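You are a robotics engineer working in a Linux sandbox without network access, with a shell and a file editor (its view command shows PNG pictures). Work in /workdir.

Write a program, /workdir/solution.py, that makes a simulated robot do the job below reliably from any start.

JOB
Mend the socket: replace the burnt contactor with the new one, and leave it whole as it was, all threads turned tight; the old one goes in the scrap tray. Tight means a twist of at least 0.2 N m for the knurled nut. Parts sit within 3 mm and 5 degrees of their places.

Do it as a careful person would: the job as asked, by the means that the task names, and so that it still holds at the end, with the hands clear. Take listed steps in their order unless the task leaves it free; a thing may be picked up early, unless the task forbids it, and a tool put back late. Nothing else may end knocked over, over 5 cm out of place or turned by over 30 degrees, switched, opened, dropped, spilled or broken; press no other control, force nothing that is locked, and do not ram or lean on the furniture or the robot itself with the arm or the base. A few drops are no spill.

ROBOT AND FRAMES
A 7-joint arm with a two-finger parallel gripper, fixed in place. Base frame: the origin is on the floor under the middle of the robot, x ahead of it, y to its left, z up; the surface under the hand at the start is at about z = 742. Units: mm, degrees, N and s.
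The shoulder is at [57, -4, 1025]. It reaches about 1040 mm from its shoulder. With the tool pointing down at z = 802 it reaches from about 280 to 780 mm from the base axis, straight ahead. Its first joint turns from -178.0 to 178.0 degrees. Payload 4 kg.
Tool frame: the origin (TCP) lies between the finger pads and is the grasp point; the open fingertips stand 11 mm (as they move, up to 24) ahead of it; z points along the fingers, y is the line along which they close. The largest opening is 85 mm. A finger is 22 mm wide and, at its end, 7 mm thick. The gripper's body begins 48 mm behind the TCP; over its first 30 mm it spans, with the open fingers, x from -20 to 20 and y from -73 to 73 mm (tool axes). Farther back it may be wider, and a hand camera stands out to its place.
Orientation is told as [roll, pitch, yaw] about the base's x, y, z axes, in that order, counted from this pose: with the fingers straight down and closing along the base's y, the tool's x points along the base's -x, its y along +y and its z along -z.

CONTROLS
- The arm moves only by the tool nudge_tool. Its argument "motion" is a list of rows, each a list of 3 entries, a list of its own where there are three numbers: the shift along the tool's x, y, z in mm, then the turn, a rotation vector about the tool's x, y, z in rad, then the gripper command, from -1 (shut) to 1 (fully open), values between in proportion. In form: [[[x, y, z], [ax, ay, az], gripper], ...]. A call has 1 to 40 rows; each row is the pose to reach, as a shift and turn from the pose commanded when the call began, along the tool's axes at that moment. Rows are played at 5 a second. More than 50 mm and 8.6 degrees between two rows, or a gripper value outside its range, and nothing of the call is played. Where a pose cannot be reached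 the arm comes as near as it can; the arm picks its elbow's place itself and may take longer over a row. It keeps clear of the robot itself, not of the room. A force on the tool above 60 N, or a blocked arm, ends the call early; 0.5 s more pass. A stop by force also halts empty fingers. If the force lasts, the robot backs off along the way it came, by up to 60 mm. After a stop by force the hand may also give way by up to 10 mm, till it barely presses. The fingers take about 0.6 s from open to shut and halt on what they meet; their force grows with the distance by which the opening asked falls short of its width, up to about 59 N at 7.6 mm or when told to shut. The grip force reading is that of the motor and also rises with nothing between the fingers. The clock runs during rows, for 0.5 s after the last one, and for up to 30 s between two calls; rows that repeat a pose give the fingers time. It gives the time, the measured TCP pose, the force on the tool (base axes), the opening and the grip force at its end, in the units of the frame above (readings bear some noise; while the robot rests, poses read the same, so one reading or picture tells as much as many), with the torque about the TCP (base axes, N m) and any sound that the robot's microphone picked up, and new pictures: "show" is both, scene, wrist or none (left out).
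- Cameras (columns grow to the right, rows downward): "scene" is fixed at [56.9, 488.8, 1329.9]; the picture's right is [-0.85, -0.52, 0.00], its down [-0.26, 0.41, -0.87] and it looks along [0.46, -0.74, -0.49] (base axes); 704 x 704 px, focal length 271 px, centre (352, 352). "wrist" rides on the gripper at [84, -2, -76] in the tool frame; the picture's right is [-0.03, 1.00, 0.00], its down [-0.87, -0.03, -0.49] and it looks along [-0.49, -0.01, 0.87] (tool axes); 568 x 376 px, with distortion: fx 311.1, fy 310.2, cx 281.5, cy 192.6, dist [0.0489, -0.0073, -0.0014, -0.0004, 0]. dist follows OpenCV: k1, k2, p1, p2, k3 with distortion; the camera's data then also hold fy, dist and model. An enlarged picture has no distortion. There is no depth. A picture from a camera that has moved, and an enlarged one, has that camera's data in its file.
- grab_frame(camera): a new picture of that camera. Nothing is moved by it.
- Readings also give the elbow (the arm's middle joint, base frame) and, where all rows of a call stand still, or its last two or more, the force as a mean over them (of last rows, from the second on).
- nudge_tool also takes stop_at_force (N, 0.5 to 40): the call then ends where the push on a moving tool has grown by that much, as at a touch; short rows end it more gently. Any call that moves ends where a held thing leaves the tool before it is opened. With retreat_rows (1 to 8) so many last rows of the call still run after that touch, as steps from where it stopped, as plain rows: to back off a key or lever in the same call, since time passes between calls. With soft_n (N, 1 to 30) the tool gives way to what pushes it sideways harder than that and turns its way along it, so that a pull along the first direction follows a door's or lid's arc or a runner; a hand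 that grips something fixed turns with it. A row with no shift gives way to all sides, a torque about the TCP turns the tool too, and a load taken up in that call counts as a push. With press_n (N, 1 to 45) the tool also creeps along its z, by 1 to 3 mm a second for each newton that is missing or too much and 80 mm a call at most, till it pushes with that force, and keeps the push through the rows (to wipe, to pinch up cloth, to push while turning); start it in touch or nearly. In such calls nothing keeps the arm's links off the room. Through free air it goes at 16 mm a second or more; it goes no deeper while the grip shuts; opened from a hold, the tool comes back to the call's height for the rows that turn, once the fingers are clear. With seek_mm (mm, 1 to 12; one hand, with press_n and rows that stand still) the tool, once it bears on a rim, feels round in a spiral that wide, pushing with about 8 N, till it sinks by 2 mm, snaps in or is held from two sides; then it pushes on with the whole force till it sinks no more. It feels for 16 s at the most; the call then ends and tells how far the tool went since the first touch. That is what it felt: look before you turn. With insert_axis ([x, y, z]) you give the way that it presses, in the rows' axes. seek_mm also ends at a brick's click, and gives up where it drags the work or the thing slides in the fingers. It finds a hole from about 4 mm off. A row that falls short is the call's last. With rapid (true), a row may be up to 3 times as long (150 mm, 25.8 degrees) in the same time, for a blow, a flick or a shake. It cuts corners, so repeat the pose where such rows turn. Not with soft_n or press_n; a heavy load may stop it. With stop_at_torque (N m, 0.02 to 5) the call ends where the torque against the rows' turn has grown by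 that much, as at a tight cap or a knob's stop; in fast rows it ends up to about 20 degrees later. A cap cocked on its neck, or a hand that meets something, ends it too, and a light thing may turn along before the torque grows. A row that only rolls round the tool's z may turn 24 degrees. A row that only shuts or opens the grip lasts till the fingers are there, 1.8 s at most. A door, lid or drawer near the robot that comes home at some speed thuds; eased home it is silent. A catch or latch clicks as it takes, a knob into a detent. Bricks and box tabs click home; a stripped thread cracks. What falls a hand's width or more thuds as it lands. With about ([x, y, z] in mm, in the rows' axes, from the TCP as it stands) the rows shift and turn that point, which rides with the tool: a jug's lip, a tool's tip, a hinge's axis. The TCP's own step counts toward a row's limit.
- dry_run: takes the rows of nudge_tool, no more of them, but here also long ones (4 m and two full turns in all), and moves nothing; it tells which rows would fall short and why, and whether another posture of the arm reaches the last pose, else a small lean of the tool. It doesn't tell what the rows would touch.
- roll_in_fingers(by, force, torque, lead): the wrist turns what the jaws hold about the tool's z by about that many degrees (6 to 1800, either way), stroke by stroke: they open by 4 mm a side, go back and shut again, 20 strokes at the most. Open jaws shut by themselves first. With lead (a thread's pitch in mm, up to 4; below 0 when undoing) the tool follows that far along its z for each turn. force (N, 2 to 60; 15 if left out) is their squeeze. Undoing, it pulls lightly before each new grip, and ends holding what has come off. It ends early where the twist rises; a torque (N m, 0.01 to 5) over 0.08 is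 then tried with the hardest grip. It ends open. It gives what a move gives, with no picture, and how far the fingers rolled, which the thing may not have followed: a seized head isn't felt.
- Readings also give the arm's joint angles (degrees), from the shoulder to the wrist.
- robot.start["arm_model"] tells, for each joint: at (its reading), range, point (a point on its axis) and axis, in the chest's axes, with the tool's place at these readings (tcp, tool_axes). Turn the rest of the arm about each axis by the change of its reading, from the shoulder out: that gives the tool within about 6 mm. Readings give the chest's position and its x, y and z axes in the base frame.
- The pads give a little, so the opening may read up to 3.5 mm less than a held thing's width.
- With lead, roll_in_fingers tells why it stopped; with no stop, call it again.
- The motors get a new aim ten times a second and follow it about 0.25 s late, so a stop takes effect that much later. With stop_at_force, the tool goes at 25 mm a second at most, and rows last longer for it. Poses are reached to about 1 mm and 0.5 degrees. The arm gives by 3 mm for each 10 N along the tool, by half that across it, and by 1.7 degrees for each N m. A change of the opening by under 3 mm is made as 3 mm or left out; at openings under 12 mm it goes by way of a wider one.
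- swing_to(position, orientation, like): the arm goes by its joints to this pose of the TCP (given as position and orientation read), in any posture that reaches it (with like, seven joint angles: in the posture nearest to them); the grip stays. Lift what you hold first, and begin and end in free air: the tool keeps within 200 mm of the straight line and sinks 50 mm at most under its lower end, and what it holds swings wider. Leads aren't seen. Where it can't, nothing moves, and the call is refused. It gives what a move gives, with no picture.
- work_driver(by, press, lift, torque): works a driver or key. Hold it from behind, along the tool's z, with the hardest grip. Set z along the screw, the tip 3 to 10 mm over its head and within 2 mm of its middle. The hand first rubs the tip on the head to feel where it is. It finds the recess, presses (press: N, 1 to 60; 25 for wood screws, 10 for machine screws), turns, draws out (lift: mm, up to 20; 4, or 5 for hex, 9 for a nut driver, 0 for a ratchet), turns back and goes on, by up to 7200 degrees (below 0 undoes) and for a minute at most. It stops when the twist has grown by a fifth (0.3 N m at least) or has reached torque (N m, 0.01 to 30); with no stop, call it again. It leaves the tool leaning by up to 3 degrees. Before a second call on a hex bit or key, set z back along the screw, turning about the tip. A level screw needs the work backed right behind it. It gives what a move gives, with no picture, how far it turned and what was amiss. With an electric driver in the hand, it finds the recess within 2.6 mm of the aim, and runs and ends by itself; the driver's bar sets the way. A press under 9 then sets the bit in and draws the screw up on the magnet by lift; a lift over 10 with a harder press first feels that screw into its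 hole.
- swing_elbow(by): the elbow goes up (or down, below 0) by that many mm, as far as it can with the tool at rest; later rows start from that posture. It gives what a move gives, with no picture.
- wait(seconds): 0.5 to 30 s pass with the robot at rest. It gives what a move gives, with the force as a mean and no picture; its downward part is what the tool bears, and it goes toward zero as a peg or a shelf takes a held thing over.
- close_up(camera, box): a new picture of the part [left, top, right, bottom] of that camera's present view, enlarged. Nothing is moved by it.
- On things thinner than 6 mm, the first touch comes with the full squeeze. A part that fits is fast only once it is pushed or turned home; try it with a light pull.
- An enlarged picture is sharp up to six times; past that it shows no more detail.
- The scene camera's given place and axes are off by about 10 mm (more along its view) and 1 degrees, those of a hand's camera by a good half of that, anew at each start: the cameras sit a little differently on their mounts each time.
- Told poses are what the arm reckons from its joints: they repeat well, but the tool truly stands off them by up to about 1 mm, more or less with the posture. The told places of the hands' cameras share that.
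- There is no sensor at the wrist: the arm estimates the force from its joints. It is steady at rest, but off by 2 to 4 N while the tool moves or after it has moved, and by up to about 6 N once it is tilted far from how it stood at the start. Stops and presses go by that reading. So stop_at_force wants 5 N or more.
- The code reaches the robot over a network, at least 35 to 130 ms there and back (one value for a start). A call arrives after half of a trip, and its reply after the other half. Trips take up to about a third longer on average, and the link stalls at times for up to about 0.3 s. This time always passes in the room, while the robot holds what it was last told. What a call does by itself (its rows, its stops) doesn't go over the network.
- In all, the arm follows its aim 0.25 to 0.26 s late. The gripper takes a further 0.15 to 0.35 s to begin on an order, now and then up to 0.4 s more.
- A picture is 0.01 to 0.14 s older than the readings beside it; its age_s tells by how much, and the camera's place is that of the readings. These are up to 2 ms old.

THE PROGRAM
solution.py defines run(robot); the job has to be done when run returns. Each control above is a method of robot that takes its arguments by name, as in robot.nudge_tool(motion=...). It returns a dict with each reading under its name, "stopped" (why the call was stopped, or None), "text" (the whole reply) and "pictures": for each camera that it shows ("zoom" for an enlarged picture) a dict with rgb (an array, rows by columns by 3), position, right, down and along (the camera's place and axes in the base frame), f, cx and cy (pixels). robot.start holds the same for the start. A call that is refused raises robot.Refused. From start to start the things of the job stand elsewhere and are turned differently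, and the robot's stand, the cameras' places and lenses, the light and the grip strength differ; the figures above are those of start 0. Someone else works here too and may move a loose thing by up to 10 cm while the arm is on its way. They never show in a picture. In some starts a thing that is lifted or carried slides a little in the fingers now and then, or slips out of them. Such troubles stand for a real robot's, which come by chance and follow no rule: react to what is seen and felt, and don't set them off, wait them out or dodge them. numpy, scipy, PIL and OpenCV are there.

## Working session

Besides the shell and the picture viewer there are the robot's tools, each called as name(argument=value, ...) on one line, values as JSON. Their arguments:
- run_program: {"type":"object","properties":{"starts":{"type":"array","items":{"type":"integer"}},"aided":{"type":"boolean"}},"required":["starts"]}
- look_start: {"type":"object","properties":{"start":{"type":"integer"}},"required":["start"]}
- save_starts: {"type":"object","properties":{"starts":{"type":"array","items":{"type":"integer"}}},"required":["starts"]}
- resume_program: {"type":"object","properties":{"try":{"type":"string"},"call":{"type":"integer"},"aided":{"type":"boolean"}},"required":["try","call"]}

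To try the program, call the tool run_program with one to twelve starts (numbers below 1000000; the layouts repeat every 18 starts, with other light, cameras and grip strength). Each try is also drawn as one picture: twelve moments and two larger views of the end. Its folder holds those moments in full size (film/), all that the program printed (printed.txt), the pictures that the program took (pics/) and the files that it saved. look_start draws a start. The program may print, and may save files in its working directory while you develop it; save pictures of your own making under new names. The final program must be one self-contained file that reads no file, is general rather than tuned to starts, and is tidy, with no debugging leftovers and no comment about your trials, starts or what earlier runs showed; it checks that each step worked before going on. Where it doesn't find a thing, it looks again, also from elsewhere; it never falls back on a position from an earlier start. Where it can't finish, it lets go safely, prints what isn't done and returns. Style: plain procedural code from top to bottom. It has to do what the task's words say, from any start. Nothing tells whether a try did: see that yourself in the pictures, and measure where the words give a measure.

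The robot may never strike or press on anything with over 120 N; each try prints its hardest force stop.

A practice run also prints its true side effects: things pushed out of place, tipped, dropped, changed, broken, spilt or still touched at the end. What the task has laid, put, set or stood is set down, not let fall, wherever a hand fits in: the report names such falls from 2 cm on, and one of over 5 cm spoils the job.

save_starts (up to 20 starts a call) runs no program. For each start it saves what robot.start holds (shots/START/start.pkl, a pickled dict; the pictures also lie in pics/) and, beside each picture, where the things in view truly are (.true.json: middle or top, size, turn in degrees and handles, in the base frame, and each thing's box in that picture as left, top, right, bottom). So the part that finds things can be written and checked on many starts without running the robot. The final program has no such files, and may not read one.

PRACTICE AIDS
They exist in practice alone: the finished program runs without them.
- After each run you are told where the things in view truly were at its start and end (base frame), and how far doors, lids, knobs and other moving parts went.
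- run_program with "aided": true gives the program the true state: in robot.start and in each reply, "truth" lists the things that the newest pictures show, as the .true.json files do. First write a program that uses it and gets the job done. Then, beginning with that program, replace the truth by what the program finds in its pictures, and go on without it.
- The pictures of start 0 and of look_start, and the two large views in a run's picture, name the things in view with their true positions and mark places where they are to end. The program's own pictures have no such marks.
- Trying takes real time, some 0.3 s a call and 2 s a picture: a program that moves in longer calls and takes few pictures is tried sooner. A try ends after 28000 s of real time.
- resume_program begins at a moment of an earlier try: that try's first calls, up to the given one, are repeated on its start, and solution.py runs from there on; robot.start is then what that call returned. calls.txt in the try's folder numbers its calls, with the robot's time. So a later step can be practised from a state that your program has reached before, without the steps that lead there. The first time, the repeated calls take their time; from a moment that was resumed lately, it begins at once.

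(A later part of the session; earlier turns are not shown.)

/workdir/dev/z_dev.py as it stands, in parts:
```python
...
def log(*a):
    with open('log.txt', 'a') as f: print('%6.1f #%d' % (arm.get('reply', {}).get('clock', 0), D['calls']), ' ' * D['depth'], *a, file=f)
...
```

```bash
cd /workdir/dev && cat b_vision.py
```

```text
# ---------------------------------------------------------------- pictures

def read_pose(reply):
    return np.array(reply["position"], float), turn("xyz", reply["orientation"]) @ TOOL_DOWN


def told_camera(picture):
    axes = np.column_stack([picture["right"], picture["down"], picture["along"]])
    return np.array(picture["position"], float), Rotation.from_matrix(axes).as_matrix()


def corrected(camera, error):
    return chain(camera, (error[:3], turn_by(error[3:6])))


def project(view, points):
    local = (points - view["camera"][0]) @ view["camera"][1]
    return local[..., :2] / np.maximum(local[..., 2:], 1.0) * view["f"] + view["centre"]


def on_level(view, pixels, height):
    """The points at this height that show at these pixels."""
    flat = (np.atleast_2d(pixels) - view["centre"]) / view["f"]
    rays = np.column_stack([flat, np.ones(len(flat))]) @ view["camera"][1].T
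    return view["camera"][0] + rays * (height - view["camera"][0][2]) / np.minimum(rays[:, 2:], -0.05)


def sample(image, pixels):
    """Values of an image at an array of pixels; zero outside it."""
    grid = pixels.astype(np.float32).reshape(-1, pixels.shape[-2], 2)
    values = cv2.remap(image, grid, None, cv2.INTER_LINEAR)
    return values.reshape(pixels.shape[:-1] + image.shape[2:])


def silhouette(view, points):
    mask = np.zeros(view["image"].shape[:2], np.uint8)
    hull = cv2.convexHull(np.clip(project(view, points), -2e4, 2e4).round().astype(np.int32))
    return cv2.fillConvexPoly(mask, hull, 1) > 0


def make_view(picture, reply):
    """A picture with its corrected camera, the tool's pose, and the pixels free of fingers."""
    told = told_camera(picture)
    view = dict(image=cv2.GaussianBlur(picture["rgb"].astype(np.float32), (0, 0), 0.7),
                told=told, camera=corrected(told, arm["camera error"]), tool=read_pose(reply),
                f=picture["f"], centre=np.array([picture["cx"], picture["cy"]]))
    clear = np.zeros(view["image"].shape[:2], np.float32)
    clear[1:-1, 1:-1] = 1
    for solid in finger_blocks(reply["opening"]):
        clear[silhouette(view, view["tool"][0] + solid @ view["tool"][1].T)] = 0
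    view["clear"] = cv2.erode(clear, np.ones((7, 7), np.uint8))
    return view


def pixels_per_mm(view, point):
    return view["f"] / max((point - view["camera"][0]) @ view["camera"][1][:, 2], 30.0)


def largest_patch(mask, closing):
    """Pixels of the largest connected patch of a mask."""
    mask = cv2.morphologyEx(mask.astype(np.uint8), cv2.MORPH_OPEN, np.ones((3, 3), np.uint8))
    mask = cv2.morphologyEx(mask, cv2.MORPH_CLOSE, np.ones((closing, closing), np.uint8))
    count, labels, stats, _ = cv2.connectedComponentsWithStats(mask)
    if count < 2:
        return np.zeros((0, 2))
    return np.argwhere(labels == 1 + np.argmax(stats[1:, cv2.CC_STAT_AREA]))[:, ::-1].astype(float)


def find_discs(view, around, span, radius, sign):
    """Level discs near a point, lighter (sign 1) or darker (-1) than their ground; best first."""
    cell = radius / 6
    offsets = steps(span + 2.2 * radius, cell)
    points = around + lattice(offsets, offsets, [0]).reshape(len(offsets), len(offsets), 3)
    pixels = project(view, points)
    disc = (np.hypot(*np.mgrid[-13:14, -13:14]) < 6).astype(np.float32)
    match = sign * cv2.matchTemplate(sample(view["image"], pixels)[..., 0],
                                     cv2.GaussianBlur(disc, (0, 0), 1.2), cv2.TM_CCOEFF_NORMED)
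    seen = cv2.erode(sample(view["clear"], pixels), np.ones((17, 17), np.uint8))[13:-13, 13:-13]
    peaks = (match == cv2.dilate(match, np.ones((13, 13), np.uint8))) & (match > 0.75) & (seen > 0.9)
    found = []
    for row, column in np.argwhere(peaks[1:-1, 1:-1]) + 1:
        shift = [peak_offset(*match[row, column - 1:column + 2]),
                 peak_offset(*match[row - 1:row + 2, column]), 0]
        found.append((match[row, column], points[row + 13, column + 13] + cell * np.array(shift)))
    return [point for _, point in sorted(found, key=lambda item: -item[0])]


def peak_offset(before, peak, after):
    return np.clip(0.5 * (before - after) / np.minimum(before - 2 * peak + after, -1e-6), -1, 1)


# ---------------------------------------------------------------- fitting a model to pictures

def hidden(shape, points, eye, also_behind):
    """Which of these points have the part between them and an eye, or else right behind them."""
    result = np.zeros(len(points), bool)
    for planes in PLANES[shape]:
        slope = (eye - points) @ planes[:, :3].T + 1e-9
        share = -(points @ planes[:, :3].T + planes[:, 3] + 0.03) / slope
        enter, leave = np.where(slope < 0, share, -np.inf).max(1), np.where(slope > 0, share, np.inf).min(1)
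        result |= (enter < leave) & ((leave > 0) | also_behind)
    return result


def visible_edges(view, shape, pose):
    eye = pose[1].T @ (view["camera"][0] - pose[0]) / world["scale"]
    return np.vstack([table[shape][~hidden(shape, table[shape][:, :3], eye, table is OUTLINES)]
                      for table in (CREASES, OUTLINES) if shape in table])


def colour_fits(view, part, points, rotation):
    """For each of several places: has the picture this part's colours there?"""
    pixels = project(view, points[:, None] + placed((0, rotation), COLOUR_SPOTS[part["shape"]]))
    seen = sample(view["clear"], pixels)[..., None] + 1e-6
    colours = sample(view["image"], pixels) * seen
    red, green, blue = (colours[:, :4].sum(1) / seen[:, :4].sum(1) + 1).T
    if part["shape"] == "bridge":
        return (blue > 1.35 * red) & (blue > 1.1 * green)
    if part["shape"] == "contactor":
        scorched = colours[:, 4:, 0].sum(1) / seen[:, 4:, 0].sum(1) < 0.65 * red
        sight = view["camera"][0] - points
        top_shows = sight @ rotation[:, 2] > 0.55 * np.linalg.norm(sight, axis=1)
        return (red > 1.05 * green) & (green > 1.45 * blue) & (~top_shows | (scorched == part["burnt"]))
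    grey = (red > 0.8 * green) & (red < 1.35 * green) & (red > 0.85 * blue) & (red < 1.7 * blue)
    return grey & (green < 110 if part["shape"] == "pusher" else green > 50)


def edge_field(view, blur):
    """How clearly and which way the picture's edges run, as vectors at twice their angle."""
    sigma = max(0.5, blur)
    smooth = cv2.GaussianBlur(np.log(view["image"] + 25), (0, 0), sigma)
    across, down = (cv2.Sobel(smooth, cv2.CV_32F, *way, scale=sigma / 8) for way in ((1, 0), (0, 1)))
    weight = view["clear"] / ((across ** 2 + down ** 2).sum(2) + 0.04 ** 2)
    return np.dstack([(down ** 2 - across ** 2).sum(2), -2 * (across * down).sum(2)]) * weight[..., None]


def edge_scores(view, field, shape, points, rotation):
    """For each of several places: how well do the part's edges run along the picture's?"""
    edges = visible_edges(view, shape, (points.mean(0), rotation))
    spots = points[:, None] + placed((0, rotation), edges[:, :3])
    pixels = project(view, spots)
    x, y = np.moveaxis(project(view, spots + edges[:, 3:] @ rotation.T) - pixels, 2, 0)
    seen = sample(field, pixels)
    return ((seen[..., 0] * (x * x - y * y) + seen[..., 1] * 2 * x * y) / (x * x + y * y + 1e-9)).mean(1)


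def guess_poses(views, part, trials, spacing, count):
    """Of many trials, each some places with one rotation, the few unlike poses that match best."""
    shape, scored, best = part["shape"], [], []
    fields = [edge_field(view, 0.5 * spacing * pixels_per_mm(view, trials[0][0].mean(0))) for view in views]
    for points, rotation in trials:
        points = points[np.mean([colour_fits(view, part, points, rotation) for view in views], axis=0) > 0.5]
        if len(points):
            scores = sum(edge_scores(view, field, shape, points, rotation) for view, field in zip(views, fields))
            scored += [(scores[i], points[i], rotation) for i in np.argsort(-scores)[:30]]
    for _, point, rotation in sorted(scored, key=lambda item: -item[0]):
        marks = placed((point, rotation), corners(shape))
        if all(np.linalg.norm(marks[:, None] - placed(pose, corners(shape)), axis=2).min(1).max() > 2 * spacing
               for pose in best):
            best.append((point, rotation))
            if len(best) == count:
                break
    return best


def match_edges(view, shape, pose, span):
    """Model points, their normals in the picture, the nearby picture edges, and which are real."""
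    edges = visible_edges(view, shape, pose)
    edges = edges[sample(view["clear"], project(view, placed(pose, edges[:, :3]))) > 0.9]
    if not len(edges):
        return edges[:, :3], np.zeros((0, 2)), np.zeros((0, 2)), np.zeros(0, bool)
    spots = placed(pose, edges[:, :3])
    pixels = project(view, spots)
    along = project(view, spots + 0.1 * edges[:, 3:] @ pose[1].T) - pixels
    along /= np.linalg.norm(along, axis=1, keepdims=True) + 1e-9
    normals = along[:, ::-1] * [1, -1]
    reach = max(2.5, span * pixels_per_mm(view, spots.mean(0)))
    offsets = steps(reach + 1.5, 0.5)
    across = pixels[:, None] + offsets[:, None] * normals[:, None]
    profile = 25 + np.mean([sample(view["image"], across + shift * along[:, None]) for shift in range(-2, 3)], axis=0)
    profile /= profile.mean((1, 2), keepdims=True)
    slope = np.linalg.norm(profile[:, 4:] - profile[:, :-4], axis=2)
    inner, offsets = slope[:, 1:-1], offsets[3:-3]
    peaks = (inner >= slope[:, :-2]) & (inner >= slope[:, 2:]) & (sample(view["clear"], across)[:, 3:-3] > 0.5)
    merit = peaks * inner / (inner + 0.25) * np.exp(-(offsets / reach) ** 2)
    rows, best = np.arange(len(edges)), merit.argmax(1)
    shift = offsets[best] + 0.5 * peak_offset(*(slope[rows, best + i] for i in range(3)))
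    return edges[:, :3], normals, pixels + shift[:, None] * normals, peaks[rows, best] & (inner[rows, best] > 0.06)


def fit_pose(views, shape, guess, slack):
    """Pull a pose onto the pictures' edges. Gives it, and the share of the edges that agree."""
    def pose_at(change):
        return guess[0] + change[:3], turn_by(change[3:]) @ guess[1]

    def misses(change):
        pose = pose_at(change)
        return np.concatenate([((project(view, placed(pose, points)) - found) * normals).sum(1)
                               for view, (points, normals, found, _) in zip(views, matches)])

    change, prior = np.zeros(6), np.diag(1 / np.array(slack, float) ** 2)
    zoom = pixels_per_mm(views[-1], guess[0])
    for span in (2.0, 1.4, 1.0, 0.7, 0.5):
        matches = [match_edges(view, shape, pose_at(change), span) for view in views]
        real = np.concatenate([match[3] for match in matches])
        if real.sum() < 20:
            return guess, 0.0
        for _ in range(3):
            miss = misses(change)
            slopes = np.column_stack([(misses(change + nudge) - miss) / 0.01 for nudge in 0.01 * np.eye(6)])
            weighted = slopes.T * real * 0.5 / (1 + (miss / max(0.6, 0.3 * span * zoom)) ** 2)
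            change = change - np.linalg.solve(weighted @ slopes + prior, weighted @ miss + prior @ change)
    agree = real & (np.abs(misses(change)) < max(0.9, 0.35 * zoom))
    in_full = sum(len(visible_edges(view, shape, pose_at(change))) for view in views)
    return pose_at(change), float(agree.sum() / max(len(agree), 0.4 * in_full))


def best_pose(view, part, points, rotations, spacing, slack):
    """The part's pose near one of these places and turns, and its quality from 0 to 1."""
    best = None, 0.0
    for guess in guess_poses([view], part, [(points, rotation) for rotation in rotations], spacing, 3):
        pose, quality = fit_pose([view], part["shape"], guess, slack)
        if quality > best[1] + 0.02 and colour_fits(view, part, pose[0][None], pose[1])[0]:
            best = pose, quality
    return best
```

```bash
cd /workdir/dev && cat d_find.py z_dev.py chaos.py; cat S L C
```

```text
# ---------------------------------------------------------------- finding the socket

def nut_pair(view):
    """The tops of two bright discs with the blue bridge between them and green board beside."""
    for left, right in combinations(find_discs(view, at_height(view["camera"][0], BENCH_ABOUT + 95), 400, 12.5, 1), 2):
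        if not 70 < np.linalg.norm(right - left) < 104:
            continue
        if wrap(bearing(left) - bearing(right)) < 0:
            left, right = right, left
        pose = (left + right) / 2 - NUT_TOP * UP, turn("z", heading(right - left))
        bridge, board = (np.median(sample(view["image"], project(view, placed(pose, spots))), axis=0) for spots in
                         (lattice(steps(12, 2), [0], [FIN_TOP]), lattice(steps(70, 14), [-45, 45], [0])))
        if bridge[2] > 1.3 * bridge[0] and board.argmax() == 1:
            return left, right
    return None


def socket_marks(fit):
    """The holes in the nuts' tops, then the gold pads.

    fit holds the camera's error (6), the board's place (3) and yaw, the scale, and how far each
    nut stands over its seat.
    """
    nut_tops = [[-STUD_X, 0, NUT_TOP + fit[11]], [STUD_X, 0, NUT_TOP + fit[12]]]
    return fit[6:9] + fit[10] * np.vstack([nut_tops, GOLD_PADS]) @ turn("z", fit[9]).T


def fit_socket(views, guess, fin_top=None):
    """Fit the socket and the camera's error to several views. Gives the fit and how many marks agree.

    Pictures cannot tell the socket's height from the camera's; the felt top of the fins does.
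    """
    def misses(fit):
        marks = socket_marks(fit)
        seen = [(project(dict(view, camera=corrected(view["told"], fit)), marks[which]) - pixels).ravel() / 0.3
                for view, which, pixels in sightings]
        height = arm["mount"][1][2] @ fit[:3] if fin_top is None else fit[8] + FIN_TOP * fit[10] - fin_top
        return np.concatenate(seen + [fit[:6] / [6, 6, 8, 0.7, 0.7, 0.7],
                                      (fit - guess)[6:] / [20, 20, 20, 5, 0.1, 3, 3], [height / 0.1]])

    fit = guess
    for span, count in ((22, 2), (5, 2), (2.5, None), (1.5, None)):
        sightings = []
        for view in views:
            view["camera"] = corrected(view["told"], fit)
            found = [find_discs(view, mark, span, *((3.0 * fit[10], -1) if index < 2 else (1.1 * fit[10], 1)))
                     for index, mark in enumerate(socket_marks(fit)[:count])]
            which = [index for index, discs in enumerate(found) if discs]
            if which:
                sightings.append((view, which, project(view, np.array([found[index][0] for index in which]))))
        fit = least_squares(misses, fit, loss="soft_l1", f_scale=2, x_scale="jac").x
    return fit, int((np.abs(misses(fit)[:-14]).reshape(-1, 2).max(1) < 3).sum())


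def adopt(fit):
    arm["camera error"] = fit[:6]
    world.update(board=(fit[6:9], turn("z", fit[9])), scale=fit[10], bench=fit[8] - BOARD_HEIGHT * fit[10])


def find_socket(robot):
    """Find the socket, measure it and the camera from all round, and feel its height."""
    ahead = bearing(hand_pose()[0])
    raise_elbow(robot, polar(ahead, 590, 0))
    for radius, side in [(radius, side) for radius in (590, 720, 490) for side in (0, -30, 30, 60, -60, -90, 90)]:
        tops = nut_pair(survey(robot, polar(np.clip(ahead + side, -160, 160), radius, BENCH_ABOUT), 600))
        if tops:
            break
    else:
        raise GiveUp("the socket is nowhere in sight")
    middle, across = np.mean(tops, axis=0), tops[1] - tops[0]
    fit = np.concatenate([np.zeros(6), middle - NUT_TOP * UP, [heading(across), np.linalg.norm(across) / 86, 0, 0]])
    way, radius = bearing(middle), min(flat_distance(middle, SHOULDER), 660)
    views = []
    for angles in ((60, 150, 240, 330), (285, 195, 105)):
        for nearer, height, angle in [(70, 265, 180)] + [(0, 200, angle) for angle in angles]:
            travel(robot, (polar(way, radius - nearer, BENCH_ABOUT + height), upright(way + angle)))
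            views.append(shoot(robot, socket_marks(fit), 22))
        fit, agreeing = fit_socket(views, fit)
        if agreeing >= 40:
            break
    else:
        raise GiveUp("the views of the socket do not agree")
    adopt(fit)

    on_fins = placed(world["board"], [0, 0, FIN_TOP]) + tip_reach(0) * UP, upright(fit[9])
    move(robot, over(on_fins, 40))
    views.append(shoot(robot, socket_marks(fit), 12))
    grip(robot, 0)
    move(robot, raised(on_fins, -25), step=2.5, stop_at_force=6)
    move(robot, raised(arm["aim"], 3))
    if move(robot, raised(on_fins, -28), step=1, stop_at_force=6):
        raise GiveUp("the fingers did not meet the bridge")
    fit, _ = fit_socket(views, fit, hand_pose()[0][2] - tip_reach(0))
    adopt(fit)
    move(robot, over(on_fins, 40))


def home(part):
    """A part's pose in the socket."""
    return placed(world["board"], [part["x"], 0, SHAPES[part["shape"]]["seat"]]), world["board"][1]


# ---------------------------------------------------------------- finding the tray and free room

def bench_places(first):
    """Places from which to look over the whole bench, the nearest to a point first."""
    places = placed(world["board"], lattice(steps(400, 200), [-260, -100, 60], [-BOARD_HEIGHT]))
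    return [at_height(first, world["bench"])] + sorted(places, key=lambda place: flat_distance(place, first))


def tray_cells(view, around):
    """A grid on the bench; which cells are red from foot to rim height; which are in plain view."""
    red, green, blue = np.moveaxis(view["image"], 2, 0)
    pixels = largest_patch((red > 2.1 * green) & (red > 1.8 * blue) & (red > 25), 9).astype(np.int32)
    mask = np.zeros_like(view["clear"])
    if len(pixels):
        cv2.fillConvexPoly(mask, cv2.convexHull(pixels), 1.0)
    foot = at_height(around, world["bench"]) + patch(240, 1).reshape(481, 481, 3)
    low, high = project(view, foot), project(view, foot + TRAY_HEIGHT * UP)
    return [foot] + [sample(image, low) * sample(image, high) > 0.5 for image in (mask, view["clear"])]


def see_tray(view, around):
    """Note the red tray's place if its whole outline shows near a point."""
    foot, red, _ = tray_cells(view, around)
    cells = largest_patch(red, 7)
    if len(cells) < 4000:
        return False
    middle, (length, width), yaw = cv2.minAreaRect(cells.astype(np.float32))
    if length < width:
        length, width, yaw = width, length, yaw + 90
    if not (100 < length < 150 and 1.15 < length / width < 1.5 and len(cells) > 0.88 * length * width):
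        return False
    world.update({"tray": (foot[0, 0] + [*middle, 0], turn("z", yaw)), "tray half size": np.array([length, width]) / 2})
    return True


def inside_tray(points):
    """How far points lie within the tray's outline."""
    return (world["tray half size"] - np.abs((points - world["tray"][0]) @ world["tray"][1])[..., :2]).min(-1)


def tray_in_place(robot, part):
    """Looking past a held part: does the tray still stand where it was seen?"""
    view = shoot(robot, world["tray"][0][None], 600)
    view["clear"][silhouette(view, placed(held_pose(part), corners(part["shape"])))] = 0
    foot, red, seen = tray_cells(view, world["tray"][0])
    expected = inside_tray(foot) > 0
    return (seen & expected & red).sum() > 0.7 * (seen & (expected | red)).sum()


def find_tray(robot):
    first = world["tray"][0] if "tray" in world else placed(world["board"], [200, 0, 0])
    for place in bench_places(first):
        if see_tray(survey(robot, place, 200), place):
            return
    raise GiveUp("the scrap tray is nowhere in sight")


def look_over_mat(robot):
    """Note which cells of the mat before and beside the board are bare."""
    view = survey(robot, placed(world["board"], [0, -170, -BOARD_HEIGHT]), 600)
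    xs, ys = steps(360, 3), np.arange(-400, 0, 3)
    points = placed(world["board"], lattice(xs, ys, [-BOARD_HEIGHT])).reshape(len(ys), len(xs), 3)
    pixels = project(view, points)
    colour, bare = np.log(sample(view["image"], pixels) + 20), sample(view["clear"], pixels) > 0.5
    tint = colour - colour.mean(2, keepdims=True)
    mat_tint = np.median(tint[bare & (flat_distance(points, view["camera"][0]) < 160)], axis=0)
    bare &= np.linalg.norm(tint - mat_tint, axis=2) < 0.17
    bare &= cv2.morphologyEx(colour.mean(2), cv2.MORPH_GRADIENT, np.ones((3, 3), np.uint8)) < 0.2
    world["mat"] = points, bare


def free_spots(part):
    """A few points on the bare mat, near the socket and with room all round; the best first."""
    points, bare = world["mat"]
    bare = bare & (ground(obstacles(part), points, 3) == world["bench"])
    room = cv2.distanceTransform(np.pad(bare, 1).astype(np.uint8), cv2.DIST_L2, 5)[1:-1, 1:-1] * 3
    merit = np.minimum(room, 90) - 0.1 * flat_distance(points, home(part)[0])
    usable = room > max(SHAPES[part["shape"]]["size"][0] / 2 + 10, 42)
    usable &= np.abs(flat_distance(points, SHOULDER) - 500) < 160
    spots = []
    while usable.any() and len(spots) < 8:
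        spots.append(points[usable][merit[usable].argmax()])
        usable &= flat_distance(points, spots[-1]) > 60
    return spots


# ---------------------------------------------------------------- finding a part

def see_part(robot, part, guess):
    """From where the hand is, look for a part lying flat near a pose. Notes its pose if it is there."""
    shape, level, yaw = part["shape"], guess[0][2], heading(guess[1][:, 0])
    view = shoot(robot, placed(guess, corners(shape)), 22)
    for reach, spacing, turning in ((5, 1, 4), (24, 2, 40)):
        rotations = [turn("z", yaw + angle) for angle in steps(turning * (shape != "nut"), 2 * spacing)]
        pose, quality = best_pose(view, part, guess[0] + patch(reach, spacing), rotations, spacing, FREE)
        if quality > 0.6 and lean(pose[1]) < 4 and abs(pose[0][2] - level) < 3:
            flat = on_level(view, project(view, pose[0]), level)[0], turn("z", heading(pose[1][:, 0]))
            flat, flat_quality = fit_pose([view], shape, flat, RESTING)
            part["pose"] = flat if flat_quality > quality - 0.1 else pose
            return True
    return False


def look_at(robot, part):
    """Bring the open hand over a part that was left lying flat, and see that it is still there."""
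    grasp = plan_grasp(part)
    if not grasp:
        return False
    travel(robot, backed(grasp["pose"], 55))
    grip(robot, 85)
    return see_part(robot, part, part["pose"])


def lying_trials(part, points, spacing, slants=(0,)):
    """The part with its middle over each point, on each of its faces and turned every way."""
    shape, size = part["shape"], SHAPES[part["shape"]]["size"]
    points = np.column_stack([points[:, :2], ground(obstacles(part), points, -4.5)])
    trials = []
    for roll, pitch, slant in [(roll, 0, slant) for roll in (0, 180) for slant in slants] + [(90, 0, 0), (0, 90, 0)]:
        if (pitch and shape != "contactor") or (roll == 180 and shape == "frame"):
            continue
        period = 360 if roll == 90 or pitch else SHAPES[shape]["repeat"]
        for yaw, way in product(np.arange(0, period, 150 * spacing / size[0]), range(0, 360, 60 if slant else 360)):
            rotation = turn_by(turn("z", way) @ [slant, 0, 0]) @ turn("xyz", [roll, pitch, yaw])
            trials.append(stood_on(shape, points, rotation))
    return trials


def gap_to_rest(part, pose):
    """How far a part in this pose would hover over everything, or (below 0) sink into the bench."""
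    points = np.vstack([filled(placed(pose, solid), 5) for solid in SOLIDS[part["shape"]]])
    return min(np.abs(points[:, 2] - ground(obstacles(part), points, 2)).min(), points[:, 2].min() - world["bench"])


def rate_pose(views, part, pose):
    """How well a pose suits several views, each of which may be a little off, and the ground."""
    agreement = np.mean([fit_pose([view], part["shape"], pose, NUDGED)[1] for view in views])
    return agreement - 0.05 * max(abs(gap_to_rest(part, pose)) - 2.5, 0)


def any_pose(views, part, point):
    """The pose near a point, however the part lies or leans, that suits these views best."""
    shape, chance = part["shape"], np.random.default_rng(0)
    guesses = guess_poses(views, part, lying_trials(part, point + patch(25, 5), 5, (0, 25)), 5, 16)
    fits = [fit_pose(views, shape, guess, FREE) for guess in guesses[:6]]
    for spacing, spread, count in ((5, 14, 14), (4, 10, 12), (3, 7, 10), (2, 4, 8), (1.3, 2, 6)):
        trials = []
        for guess in guesses:
            middles = middle_of(shape, guess) + spacing * lattice(steps(1, 1), steps(1, 1), steps(2, 1))
            for rotation in turn_by(np.vstack([np.zeros(3), chance.normal(0, spread, (16, 3))])) @ guess[1]:
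                trials.append((middles - middle_of(shape, (0, rotation)), rotation))
        guesses = guess_poses(views, part, trials, spacing, count) if trials else []
    fits = sorted(fits + [fit_pose(views, shape, guess, FREE) for guess in guesses], key=lambda fit: -fit[1])[:5]
    for pose, _ in fits[:1]:
        for angles in ((180, 0), (0, 90), (180, 90)):
            twin = turned_in_place(shape, pose, turn("xz", angles))
            fits.append(fit_pose(views, shape, raised(twin, -gap_to_rest(part, twin)), FREE))
    poses = [fit_pose(views, shape, pose, FREE)[0] for pose, _ in fits]
    return max([(pose, rate_pose(views, part, pose)) for pose in poses], key=lambda fit: fit[1], default=(None, 0.0))


def views_round(robot, point, span):
    """Pictures of a point from three sides."""
    views = []
    for wrist in (180, 60, 300):
        rotation = upright(bearing(point) + wrist)
        camera, axes = chain((0, rotation), arm["mount"])
        spot = point - 260 * axes[:, 2] - camera
        travel(robot, (polar(bearing(spot), np.clip(flat_distance(spot, SHOULDER), 300, 670), spot[2]), rotation))
        grip(robot, 85)
        views.append(shoot(robot, point[None], span))
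    return views


def is_another(part, pose):
    """Is a like part known to lie there?"""
    return any(other is not part and other["shape"] == part["shape"] and other["pose"] is not None
               and flat_distance(middle_of(part["shape"], pose), middle_of(part["shape"], other["pose"])) < 12
               for other in world["parts"])


def look_round(robot, part, point):
    """Look at a point from all round. Notes the part's pose if it lies there in any way."""
    shape = part["shape"]
    for _ in range(2):
        views = views_round(robot, point, SHAPES[shape]["size"][0] / 2 + 30)
        pose, quality = any_pose(views, part, point)
        if quality < 0.5 or is_another(part, pose) or flat_distance(middle_of(shape, pose), point) < 20:
            break
        point = middle_of(shape, pose)
    if part["pose"]:
        as_left, _ = fit_pose(views, shape, part["pose"], FREE)
        if rate_pose(views, part, as_left) > max(quality - 0.06, 0.6):
            pose, quality = as_left, 1.0
    if quality < 0.6 or is_another(part, pose):
        return False
    if shape == "frame" and lean(pose[1]) > 90:      # its two faces are alike
        pose = turned_in_place(shape, pose, turn("x", 180))
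    part["pose"] = pose
    return True


def sightings(view, part, place):
    """The few points near a place where a picture from above may show the part; the likeliest first."""
    shape, points = part["shape"], []
    guesses = guess_poses([view], part, lying_trials(part, place + patch(150, 3), 3), 3, 24)
    fits = [fit_pose([view], shape, guess, [5, 5, 3, 3, 3, 5]) for guess in guesses if not is_another(part, guess)]
    for pose, quality in sorted(fits, key=lambda fit: -fit[1]):
        if quality > 0.4 and all(flat_distance(middle_of(shape, pose), point) > 25 for point in points):
            points.append(middle_of(shape, pose))
    return points[:3]


def locate(robot, part):
    """Find a part: where it was last seen, or else anywhere on the bench."""
    if part["pose"]:
        part["last seen"] = middle_of(part["shape"], part["pose"])
        if (lean(part["pose"][1]) < 4 and look_at(robot, part)) or look_round(robot, part, part["last seen"]):
            return
    part["pose"] = None
    tried = []
    for place in bench_places(part["last seen"]):
        for point in sightings(survey(robot, place, 150), part, place):
            if all(flat_distance(point, other) > 12 for other in tried):
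                tried.append(point)
                if look_round(robot, part, point):
                    return
    raise GiveUp("the %s is nowhere in sight" % part["name"])
# ---------------------------------------------------------------- DEV instrumentation
import pickle, traceback, inspect, time as _time
import warnings; warnings.filterwarnings("ignore", "Gimbal")
np.set_printoptions(suppress=True, linewidth=250, precision=1)
D = dict(n=0, depth=0, calls=0, truth=[], last={})
def log(*a):
    with open('log.txt', 'a') as f: print('%6.1f #%d' % (arm.get('reply', {}).get('clock', 0), D['calls']), ' ' * D['depth'], *a, file=f)
_STD = ('clock','position','orientation','wrist_force','moment','opening','finger_force','chest','elbow','joint','mean force')
def fmt(x):
    if isinstance(x, dict) and 'square' in x: return 'cost %.0f sq %s op %.0f %s' % (x['cost'], x['square'], x['opening'], fmt(x['pose']))
    if isinstance(x, dict): return x.get('name', 'view')
    if isinstance(x, tuple) and len(x) == 2 and getattr(x[1], 'shape', None) == (3, 3):
        R = x[1] @ TOOL_DOWN if x[1][2, 2] < -0.3 else x[1]
        return '<%s %s%s>' % (x[0], 'T' if x[1][2, 2] < -0.3 else '', Rotation.from_matrix(R).as_euler('xyz', degrees=True))
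    if isinstance(x, (tuple, list)): return '(' + ', '.join(fmt(v) for v in x[:6]) + ')'
    if isinstance(x, np.ndarray): return str(x) if x.size < 16 else 'arr%s' % (x.shape,)
    if isinstance(x, float): return '%.2f' % x
    return '' if isinstance(x, Spy) else str(x)
class Spy:
    def __init__(self, robot): self.r = robot; self.start = robot.start; self.Refused = robot.Refused
    def __getattr__(self, name):
        def call(**kw):
            with open('states.pkl', 'ab') as f: pickle.dump((D['calls'], {k: v for k, v in arm.items() if k != 'reply'}, {k: v for k, v in world.items() if k != 'mat' or v is not D.get('mat')}), f)
            D['mat'] = world.get('mat')
            r = ('chaos' in globals() and chaos(self.r, name, kw)) or getattr(self.r, name)(**kw); D['calls'] += 1
            if name == 'close_up':
                z = dict(r['pictures']['zoom']); D['n'] += 1
                tag = [f.function for f in inspect.stack()[2:8] if f.function not in ('w', 'shoot', 'survey')][0]
                z.update(tcp=arm['reply']['position'], ori=arm['reply']['orientation'], opening=arm['reply']['opening'], truth=r.get('truth'), error=arm['camera error'], world={k: v for k, v in world.items() if k != 'mat'}); D['truth'] = r.get('truth')
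                pickle.dump(z, open('k%03d_%s.pkl' % (D['n'], tag), 'wb'))
                ch = []
                for t in r.get('truth') or []:
                    k = str((t['name'], t.get('centre', t.get('top')), t.get('foot_top_z', [0])[0], t.get('yaw'), t.get('tilt'))).replace('.0', '')
                    if k not in D['last'] and t['name'] != 'scrap': ch.append(k)
                    D['last'][k] = 1
                log('PIC k%03d_%s' % (D['n'], tag), *ch)
            elif 'position' in r:
                extra = ' | '.join(l for l in r['text'].split('\n') if not l.startswith(_STD))
                extra = extra.replace("the force on the tool changed by as much as was asked; the commanded pose now lies on the row's line, as far along as the tool got", 'TOUCH')
                log('.', name[:5], len(kw.get('motion', [])), {k[5:]: v for k, v in kw.items() if k.startswith('stop')} or '', r['position'], r['orientation'], 'F', r['wrist_force'], 'Mz', r['moment'][2], 'op', r['opening'], r['finger_force'], 'J3,7', [int(r['joint angles'][j]) for j in (2, 6)], 'LOWELBOW %s' % r['elbow'] if r['elbow'][2] < 1000 else '', extra)
            return r
        return call
def _wrap(name, quiet=False):
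    f = globals()[name]
    def w(*a, **k):
        if not quiet: log('>', name, *[fmt(x) for x in a])
        D['depth'] += 1; t0 = _time.process_time()
        try: r = f(*a, **k)
        finally: D['depth'] -= 1
        part = [x for x in a if isinstance(x, dict) and 'name' in x]
        state = ' '.join('%s=%s' % (key, fmt(part[0][key])) for key in (['hold'] if part[0]['hold'] else ['pose', 'height'] if part[0]['shape'] == 'nut' else ['pose'])) if part else ''
        log('<', name, fmt(r) if r is not None else '', state, 'cpu %.0f' % (_time.process_time() - t0) if quiet and _time.process_time() - t0 > 1.5 else '')
        return r
    globals()[name] = w
for _n in 'find_socket find_tray locate undo_nut take_off scrap refit start_nut run_down tighten pick insert put_aside drag_clear withdraw'.split():
    if _n in globals(): _wrap(_n)
for _n in 'best_pose tray_in_place fit_socket see_tray sightings any_pose plan_grasp take see_part see_hold set_down gauge_nut twist_borne turn_nut comes_off sits_home feel_in height_over'.split():
    if _n in globals(): _wrap(_n, True)
_run = run
def run(robot):
    spy = Spy(robot)
    try:
        _run(spy)
        if 'after' in globals(): after(spy)
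    except Exception:
        log(traceback.format_exc()); print(traceback.format_exc()[-400:])
    log('END')
CH = dict(rate=0.010, toss=0.5)
def chaos(r, name, kw):
    if 'rng' not in CH: CH['rng'] = np.random.default_rng(int(r.start['pictures']['wrist']['rgb'].sum()))
    rng = CH['rng']; held = [p for p in world['parts'] if p['hold']]
    if name != 'nudge_tool' or not held or len(kw['motion']) < 4 or kw.get('stop_at_force', 8) != 8 or any(f.function == 'withdraw' for f in inspect.stack()) or inspect.stack()[3].function == 'start_nut': return
    rows = kw['motion']
    if rng.random() > CH['rate'] * len(rows): return
    k = int(rng.integers(2, len(rows))); g = rows[0][2]; wide = min(1, (arm['reply']['opening'] + 14) / 42.5 - 1)
    def go(m): D['calls'] += 1; return r.nudge_tool(motion=m)
    toss = rng.random() < CH['toss'] and arm['aim'][1][2, 2] < -0.95 and len(rows) > 11
    if toss:
        go(rows[:max(k, len(rows) * 2 // 3)])
        v = np.radians(rng.uniform(35, 55)) * (hand_pose()[1].T @ turn('z', bearing(hand_pose()[0]) + rng.choice([0, 180])) @ [1, 0, 0])
        up = [0, 0, -50.0]
        go([[[0, 0, -25.0], [0, 0, 0], g]] + [[up, (v * min(i, 7) / 7).tolist(), g if i < 7 else 1] for i in range(11)] + [[up, (v * i / 7).tolist(), 1] for i in range(6, -1, -1)])
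    else:
        go(rows[:k] + [[a, b, wide] for a, b, _ in (rows + [rows[-1]] * 3)[k:k + 3]])
    reply = dict(r.nudge_tool(motion=[[[0, 0, 0], [0, 0, 0], g]]))
    if reply['opening'] > arm['opening'] + 2.5:
        go([[[0, 0, 0], [0, 0, 0], wide]]); go([[[0, 0, -20], [0, 0, 0], wide], [[0, 0, -40], [0, 0, 0], wide]]); reply = dict(go([[[0, 0, 0], [0, 0, 0], g]]))
    reply['stopped'] = 'the held thing left the tool'; log('CHAOS', 'toss' if toss else 'drop', held[0]['name'])
    return reply
#!/usr/bin/env python3
"""S run [starts] : one-line event summary per try"""
import sys, re, glob
import numpy as np
for d in sorted(glob.glob('/workdir/runs/%03d_start*' % int(sys.argv[1])), key=lambda d: int(d.split('start')[1])):
    if len(sys.argv) > 2 and d.split('start')[1] not in sys.argv[2:]: continue
    out = []; held = ''; tries = 0
    for l in open(d + '/log.txt'):
        m = re.match(r' *([\d.]+) #\d+ +(.*)', l)
        if not m: continue
        t, x = '%.0f' % float(m[1]), m[2]
        m = re.match(r'> (pick|undo_nut) +(\w+)', x)
        if m: held = m[2]
        if x.startswith('> insert'): tries = 0
        if x.startswith('< see_hold'): tries += 1
        if x.startswith('< insert') and tries > 1: out.append('%s:ins-%s-x%d' % (t, held, tries))
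        if x.startswith('CHAOS'): out.append('| %s:%s-%s' % (t, x.split()[1], held))
        elif 'left the tool' in x and 'stopped in' in x: out.append('| %s:SLIP-%s' % (t, held))
        elif x.startswith('< any_pose'):
            m = re.search(r'T?\[([^\]]*)\]>, ([\d.]+)', x)
            if m:
                a = np.radians([float(v) for v in m[1].split()]); le = np.degrees(np.arccos(np.cos(a[0]) * np.cos(a[1])))
                out.append('%.0f°q%s' % (180 - le if m[0][0] == 'T' else le, m[2][1:] if m[2][0] == '0' else '1'))
            else: out.append('none')
        elif x.startswith('< sightings'): out.append('S%d' % x.split('pose=')[0].count('['))
        elif re.match(r'< (take|see_hold|see_part|set_down|tray_in_place|see_tray|sits_home) False', x): out.append('%s:!%s' % (t, x.split()[1]))
        elif x.startswith('< plan_grasp  pose'): out.append(t + ':!plan')
        elif x.startswith('> drag'): out.append(t + ':DRAG')
        elif x.startswith('< feel_in'): out.append('%s:feel-%s' % (t, held))
        elif 'LOWELBOW' in x and not out[-1].endswith('ELBOW'): out.append(t + ':ELBOW')
        elif 'Traceback' in x: out.append('CRASH')
        elif 'blocked' in x or 'out of reach' in x or 'above 60' in x: out.append(t + ':BLOCK')
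    print(d.split('start')[1], ':', ' '.join(out)[:700], open(d + '/printed.txt').read().split('Stopped')[-1][:70] if 'Stopped' in open(d + '/printed.txt').read() else 'OK')
#!/usr/bin/env python3
import sys, re
r, s = sys.argv[1].split('_'); t0 = float(sys.argv[2]) if len(sys.argv) > 2 else 0; t1 = float(sys.argv[3]) if len(sys.argv) > 3 else 1e9
pat = sys.argv[4] if len(sys.argv) > 4 else ''
for l in open('/workdir/runs/%03d_start%s/log.txt' % (int(r), s)):
    m = re.match(r' *([\d.]+) #\d+', l)
    if m and not t0 <= float(m.group(1)) <= t1: continue
    l = re.sub(r' +', ' ', l).strip().replace('[ ', '[').replace(', ', ',').replace('-0. ', '0 ').replace(' 0. ', ' 0 ')
    if pat == 'q':
        if ' . ' in l or 'best_pose' in l or 'locate' in l: continue
    elif not re.search(pat, l): continue
    l = re.sub(r'(put_aside \D*|free_spots )\(.*', r'\1', l)
    if 'best_pose' in l or 'height_over' in l: l = re.sub(r' (pose|hold)=.*', '', l)
    print(l[:210])
#!/bin/bash
/workdir/dev/L "$@" | sed -E 's/ J3,7 \[[-0-9,]+\]//; s/ Mz [-0-9.]+//; s/#[0-9]+ //; s/\. nudge//; s/stopped in //; s/\{.at_force.: /{/' | cut -c1-165
```

```bash
cd /workdir && dev/L 23_41 700 740 | cut -c1-330 | tail -30; grep -h "out of reach" runs/023_start41/log.txt | cut -c1-600 | head; echo; grep -h "out of reach" runs/023_start45/log.txt | cut -c1-600 | head
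```

```text
701.1 #364 . nudge 1 [426.3,81.6,915.9] [0.0,0.0,74.1] F [0.8,-0.2,-0.4] Mz 0.05 op 84.7 0.1 J3,7 [-70,-49]
701.9 #365 PIC k066_views_round
701.9 #366 . nudge 32 [421.5,101.4,916.0] [-0.1,0.1,-45.9] F [-0.2,-3.0,0.0] Mz 0.12 op 84.7 0.1 J3,7 [-119,152]
709.2 #367 . nudge 1 [421.3,101.5,916.0] [-0.1,0.1,-46.0] F [-0.1,-3.0,0.0] Mz 0.12 op 84.7 0.0 J3,7 [-119,152]
710.0 #368 PIC k067_views_round
710.0 #368 < any_pose (<[429.4 92.3 742.6] [-0.2 0.2 7.2]>,0.99) pose=None cpu 3
710.0 #368 < locate pose=<[429.4 92.3 742.6] [-0.2 0.2 7.2]>
710.0 #368 < plan_grasp cost -94 sq True op 55 <[429.5 92.4 767.7] T[0.2 -0.2 -172.8]> pose=<[429.4 92.3 742.6] [-0.2 0.2 7.2]>
710.0 #369 . nudge 1 [421.3,101.5,916.0] [-0.1,0.1,-46.0] F [-0.2,-3.1,0.0] Mz 0.13 op 56.0 0.1 J3,7 [-119,152]
714.1 #370 . nudge 17 [429.4,92.7,829.3] [0.3,-0.4,-172.7] F [-0.2,-1.6,-0.4] Mz 0.01 op 56.0 0.1 J3,7 [-100,54]
718.1 #371 . nudge 1 [430.1,93.0,823.4] [0.2,-0.4,-172.8] F [-0.9,-1.5,0.1] Mz 0.16 op 56.0 0.0 J3,7 [-100,54]
718.8 #372 . nudge 12 {'at_force': 9} [429.5,92.9,768.3] [0.2,-0.4,-172.8] F [-1.0,-0.4,0.8] Mz 0.06 op 56.0 0.1 J3,7 [-106,59]
721.8 #373 . nudge 1 [429.5,92.8,768.3] [0.2,-0.4,-172.8] F [-1.2,-0.6,1.0] Mz 0.05 op 43.8 34.2 J3,7 [-106,59]
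723.0 #374 PIC k068_see_hold ('burnt contactor',[430,92,749],743,-173,0)
723.0 #374 < best_pose (<[429.2 92.6 742.5] [0.2 -0.2 -172.8]>,1.00)
723.0 #374 < see_hold True hold=<[-0.1 0.1 25.8] T[0. 0.2 0 ]>
723.0 #375 . nudge 10 [428.6,92.4,804.2] [0.2,-0.4,-172.8] F [-0.7,0.2,-1.6] Mz -0.03 op 43.8 34.0 J3,7 [-102,56]
726.5 #375 < take True hold=<[-0.1 0.1 25.8] T[0. 0.2 0 ]>
726.5 #376 . nudge 23 [689.8,-41.7,815.8] [-0.2,-0.4,-23.0] F [-1.2,-1.6,-1.3] Mz 0.05 op 43.8 33.9 J3,7 [-155,175] out of reach,approached as far as the arm can: row 23 (row 23: joint 1,7 at its end (1 is at t
731.7 #377 . nudge 8 [689.9,-41.8,915.9] [-0.3,-0.3,-23.1] F [-0.3,-1.2,-1.5] Mz -0.14 op 43.8 33.8 J3,7 [-152,173]
733.9 #378 . nudge 8 [692.9,-41.2,865.7] [-0.8,-0.5,-21.5] F [0.5,-0.8,-1.1] Mz 0.05 op 43.8 33.8 J3,7 [-154,175] out of reach,approached as far as the arm can: row 5 (row 5: joint 1,7 at its end (1 is at the s
735.5 #379 . nudge 8 [693.2,-41.1,966.0] [-0.9,-0.5,-21.5] F [0.1,-1.4,-1.4] Mz -0.02 op 43.8 34.2 J3,7 [-149,174]
737.7 #379 > withdraw
737.7 #380 . nudge 40 {'at_force': 8} [692.3,-41.4,806.6] [-1.2,-0.2,-21.5] F [-0.8,-2.1,-0.4] Mz 0.05 op 43.8 34.0 J3,7 [-155,175]
 726.5 #376   . nudge 23  [689.8, -41.7, 815.8] [-0.2, -0.4, -23.0] F [-1.2, -1.6, -1.3] Mz 0.05 op 43.8 33.9 J3,7 [-155, 175]  out of reach, approached as far as the arm can: row 23 (row 23: joint 1, 7 at its end (1 is at the shoulder); short by 8.0 mm and 4.0 degrees)
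 733.9 #378   . nudge 8  [692.9, -41.2, 865.7] [-0.8, -0.5, -21.5] F [0.5, -0.8, -1.1] Mz 0.05 op 43.8 33.8 J3,7 [-154, 175]  out of reach, approached as far as the arm can: row 5 (row 5: joint 1, 7 at its end (1 is at the shoulder); short by 13.0 mm and 1.0 degrees)

 496.0 #212      . nudge 17  [502.6, 39.5, 809.1] [3.1, 57.2, -86.3] F [2.1, -2.9, 0.3] Mz 0.77 op 26.0 96.3 J3,7 [-119, 174]  out of reach, approached as far as the arm can: row 17 (row 17: joint 1, 6, 7 at its end (1 is at the shoulder); short by 1.0 mm and 3.0 degrees)
 502.9 #214      . nudge 8  [502.7, 42.7, 882.9] [3.5, 57.5, -85.9] F [3.7, -1.8, -0.9] Mz 1.01 op 26.0 96.0 J3,7 [-119, 169]  out of reach, approached as far as the arm can: row 3 (row 3: joint 1, 6 at its end (1 is at the shoulder); short by 13.0 mm and 1.0 degrees)
 504.2 #215      . nudge 8  [502.5, 44.1, 970.8] [3.4, 57.3, -85.9] F [1.8, -1.6, -1.5] Mz 0.84 op 26.0 95.9 J3,7 [-121, 159]  out of reach, approached as far as the arm can: row 8 (row 8: joint 1, 6 at its end (1 is at the shoulder); short by 13.0 mm and 0.0 degrees)
```

```bash
cd /workdir && dev/L 23_45 470 510 | cut -c1-250 | tail -22; echo; grep -h "out of reach" runs/0{19,22,23}_*/log.txt | sed -E 's/.*(row [0-9]+[^|]*)/\1/' | cut -c1-200 | sed -E 's/row [0-9]+/row N/' | sort | uniq -c | sort -rn | head -20
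```

```text
475.8 #203 . nudge 1 [393.7,103.8,918.1] [0.1,0.0,-48.6] F [-0.9,-1.6,-0.2] Mz 0.13 op 85.1 0.1 J3,7 [-141,133]
476.6 #204 PIC k040_views_round
476.6 #204 < any_pose (<[399.7 58.1 748.9] [57.3 44. 137.2]>,0.80) pose=None height=7.00 cpu 6
476.6 #204 < locate pose=<[399.7 58.1 748.9] [57.3 44. 137.2]> height=7.00
476.6 #204 < plan_grasp cost 159 sq False op 38 <[405.1 76.8 770.9] T[3.6 -7.1 -110.8]> pose=<[399.7 58.1 748.9] [57.3 44. 137.2]> height=7.00
476.6 #205 . nudge 1 [393.7,103.8,918.1] [0.1,0.0,-48.6] F [-1.1,-1.5,-0.1] Mz 0.13 op 38.7 0.0 J3,7 [-141,133]
484.9 #206 . nudge 10 [404.0,84.0,834.8] [3.8,-7.1,-110.9] F [0.2,-1.7,1.9] Mz 0.05 op 38.7 0.5 J3,7 [-129,83]
487.5 #207 . nudge 1 [404.0,84.3,825.6] [3.8,-7.1,-110.8] F [1.1,1.4,0.7] Mz 0.08 op 38.7 0.0 J3,7 [-130,84]
488.4 #208 . nudge 11 {'at_force': 9} [404.9,76.4,771.0] [3.8,-7.1,-110.8] F [1.5,-2.0,-0.2] Mz 0.21 op 38.7 0.1 J3,7 [-138,91]
491.2 #209 . nudge 1 [405.0,76.5,771.0] [3.8,-7.0,-110.8] F [1.5,-2.1,-0.1] Mz 0.21 op 26.0 95.8 J3,7 [-138,92]
493.2 #210 PIC k041_see_hold
493.2 #210 < best_pose (<[399.2 58.4 748.9] [9.6 -66.8 -120.9]>,0.77)
493.2 #210 < see_hold True hold=<[-16.1 -0.6 24.2] T[1.7 -60.2 0 ]>
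493.2 #211 . nudge 10 [405.3,76.8,809.3] [3.8,-7.0,-110.8] F [0.4,-0.1,-2.1] Mz 0.15 op 26.0 96.9 J3,7 [-132,88]
496.0 #211 < take True hold=<[-16.1 -0.6 24.2] T[1.7 -60.2 0 ]>
496.0 #211 > put_aside right nut
496.0 #212 . nudge 17 [502.6,39.5,809.1] [3.1,57.2,-86.3] F [2.1,-2.9,0.3] Mz 0.77 op 26.0 96.3 J3,7 [-119,174] out of reach,approached as far as the arm can: row 17 (row 17: joint 1,6,7 at its end (1 is at the
500.5 #213 . nudge 8 [503.0,40.5,909.4] [2.9,57.2,-86.4] F [1.5,-2.3,-2.4] Mz 0.65 op 26.0 96.1 J3,7 [-119,166]
502.9 #214 . nudge 8 [502.7,42.7,882.9] [3.5,57.5,-85.9] F [3.7,-1.8,-0.9] Mz 1.01 op 26.0 96.0 J3,7 [-119,169] out of reach,approached as far as the arm can: row 3 (row 3: joint 1,6 at its end (1 is at the sho
504.2 #215 . nudge 8 [502.5,44.1,970.8] [3.4,57.3,-85.9] F [1.8,-1.6,-1.5] Mz 0.84 op 26.0 95.9 J3,7 [-121,159] out of reach,approached as far as the arm can: row 8 (row 8: joint 1,6 at its end (1 is at the sho
506.5 #215 > withdraw
506.5 #216 . nudge 40 {'at_force': 8} [502.5,43.9,810.4] [3.4,57.3,-85.9] F [3.0,-1.8,1.4] Mz 0.89 op 26.0 96.4 J3,7 [-121,174]

      1 row N: joint 1, 7 at its end (1 is at the shoulder); short by 8.0 mm and 4.0 degrees)
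      1 row N: joint 1, 7 at its end (1 is at the shoulder); short by 13.0 mm and 1.0 degrees)
      1 row N: joint 1, 6, 7 at its end (1 is at the shoulder); short by 1.0 mm and 3.0 degrees)
      1 row N: joint 1, 6 at its end (1 is at the shoulder); short by 6.0 mm and 7.0 degrees)
      1 row N: joint 1, 6 at its end (1 is at the shoulder); short by 25.0 mm and 0.0 degrees)
      1 row N: joint 1, 6 at its end (1 is at the shoulder); short by 13.0 mm and 1.0 degrees)
      1 row N: joint 1, 6 at its end (1 is at the shoulder); short by 13.0 mm and 0.0 degrees)
      1 row N: joint 1 at its end (1 is at the shoulder); short by 16.0 mm and 6.0 degrees)
      1 row N: joint 1 at its end (1 is at the shoulder); short by 11.0 mm and 0.0 degrees)
```

```bash
cd /workdir && head -c 600 runs/023_start41/calls.txt; echo; python3 - <<'E'
import re,glob
for d in sorted(glob.glob('runs/02[23]_start*'))+sorted(glob.glob('runs/019_start*')):
    js=[]
    for l in open(d+'/log.txt'):
        m=re.search(r'J3,7 \[(-?\d+), (-?\d+)\]',l)
        if m: js.append((float(l.split()[0]),int(m[1])))
    import numpy as np
    a=np.array(js); big=a[np.abs(a[:,1])>45]
    print(d[5:], int(a[:,1].min()), int(a[:,1].max()), len(big), big[:1,0], big[-1:,0])
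E
dev/L 23_41 660 705 'nudge|swing' | sed -E 's/ F .*J3/ J3/' | cut -c1-150
```

```text
1 6.8 s swing_to
2 7.6 s nudge_tool
3 7.7 s close_up
4 11.0 s nudge_tool
5 12.6 s nudge_tool
6 12.6 s close_up
7 17.7 s nudge_tool
8 18.5 s nudge_tool
9 18.6 s close_up
10 20.4 s nudge_tool
11 21.9 s nudge_tool
12 22.0 s close_up
13 26.0 s nudge_tool
14 26.8 s nudge_tool
15 26.9 s close_up
16 30.0 s nudge_tool
17 30.8 s nudge_tool
18 30.9 s close_up
19 34.1 s nudge_tool
20 34.9 s nudge_tool
21 34.9 s close_up
22 38.1 s nudge_tool
23 38.9 s nudge_tool
24 39.0 s close_up
25 41.9 s nudge_tool
26 42.0 s close_up
27 43.8 s nudge_tool
28 48.0 s nudge_tool
29 48.7 s nudge_tool
30 50.8 s nudge_tool
31
022_start23 -123 70 443 [31.9] [1052.6]
022_start27 -122 66 227 [17.7] [1054.4]
022_start29 -73 69 218 [87.4] [1033.2]
022_start30 -72 64 256 [24.9] [1142.1]
022_start31 -120 72 267 [85.9] [949.6]
022_start32 -66 60 209 [86.9] [1062.8]
022_start33 -84 71 255 [25.] [1058.]
022_start34 -81 72 334 [25.1] [1328.]
022_start35 -62 59 167 [25.6] [1041.2]
022_start36 -81 73 249 [31.7] [1078.6]
023_start37 -151 57 479 [24.5] [1747.3]
023_start38 -158 69 544 [87.8] [1600.]
023_start39 -69 62 191 [25.9] [1140.9]
023_start40 -132 72 185 [31.5] [1780.3]
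023_start41 -156 66 269 [30.8] [751.9]
023_start42 -126 70 339 [12.6] [1229.5]
023_start43 -90 71 410 [25.] [1644.5]
023_start44 -78 71 256 [58.] [1240.2]
023_start45 -148 65 96 [92.4] [519.8]
023_start46 -124 69 484 [24.5] [1254.3]
019_start17 -74 62 178 [33.4] [1089.8]
019_start18 -124 80 203 [23.9] [950.4]
019_start19 -62 58 56 [36.6] [922.3]
019_start20 -76 71 181 [24.2] [931.5]
019_start21 -70 64 157 [35.5] [887.]
019_start22 -124 71 351 [30.8] [953.8]
019_start23 -153 72 430 [31.7] [935.8]
019_start24 -127 72 219 [21.3] [982.4]
019_start25 -69 69 187 [59.7] [1033.3]
019_start26 -124 67 263 [24.2] [1003.5]
019_start27 -123 66 299 [17.7] [1193.4]
019_start28 -75 69 228 [24.4] [976.1]
662.1 #342 . nudge 1 [644.3,74.7,916.2] [-0.1,-0.1,-53.7] J3,7 [-119,148]
662.9 #344 . nudge 1 [644.3,74.8,916.2] [-0.1,-0.1,-53.7] J3,7 [-119,148]
667.4 #345 . nudge 4 [649.7,64.4,821.3] [-0.2,-0.3,-58.3] J3,7 [-121,148]
668.9 #346 . nudge 12 {'at_force': 9} [650.5,65.0,767.0] [-0.1,-0.3,-58.3] J3,7 [-123,149]
671.9 #347 . nudge 1 [650.6,65.0,767.2] [-0.2,-0.4,-58.8] J3,7 [-123,149]
673.0 #349 . nudge 10 [650.2,65.5,803.8] [-0.1,-0.4,-58.8] J3,7 [-121,148]
675.8 #351 . nudge 20 [402.6,90.2,803.7] [0.1,-0.1,-93.2] J3,7 [-110,133]
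681.7 #352 . nudge 17 [607.8,-38.8,1091.5] [0.0,29.8,175.9] J3,7 [-80,49]
685.7 #353 . swing 0 [606.5,-40.0,1091.6] [0.0,29.9,176.0] J3,7 [-81,49]
686.6 #354 . nudge 1 [606.0,-39.9,1092.0] [0.0,29.9,176.0] J3,7 [-81,49]
687.4 #355 . nudge 1 [606.0,-39.9,1092.0] [0.0,29.9,176.0] J3,7 [-81,49]
688.9 #357 . nudge 9 [446.3,101.8,1091.9] [-0.1,30.0,-165.2] J3,7 [-54,59]
691.6 #358 . nudge 1 [447.1,101.7,1091.9] [-0.2,30.0,-165.3] J3,7 [-55,59]
692.4 #360 . nudge 7 [441.5,96.1,945.1] [-0.1,0.2,-165.9] J3,7 [-86,54]
696.3 #361 . nudge 1 [440.3,95.1,914.9] [-0.1,0.0,-166.0] J3,7 [-87,57]
697.0 #363 . nudge 17 [426.2,81.7,916.0] [0.0,0.0,73.9] J3,7 [-70,-49]
701.1 #364 . nudge 1 [426.3,81.6,915.9] [0.0,0.0,74.1] J3,7 [-70,-49]
701.9 #366 . nudge 32 [421.5,101.4,916.0] [-0.1,0.1,-45.9] J3,7 [-119,152]
```

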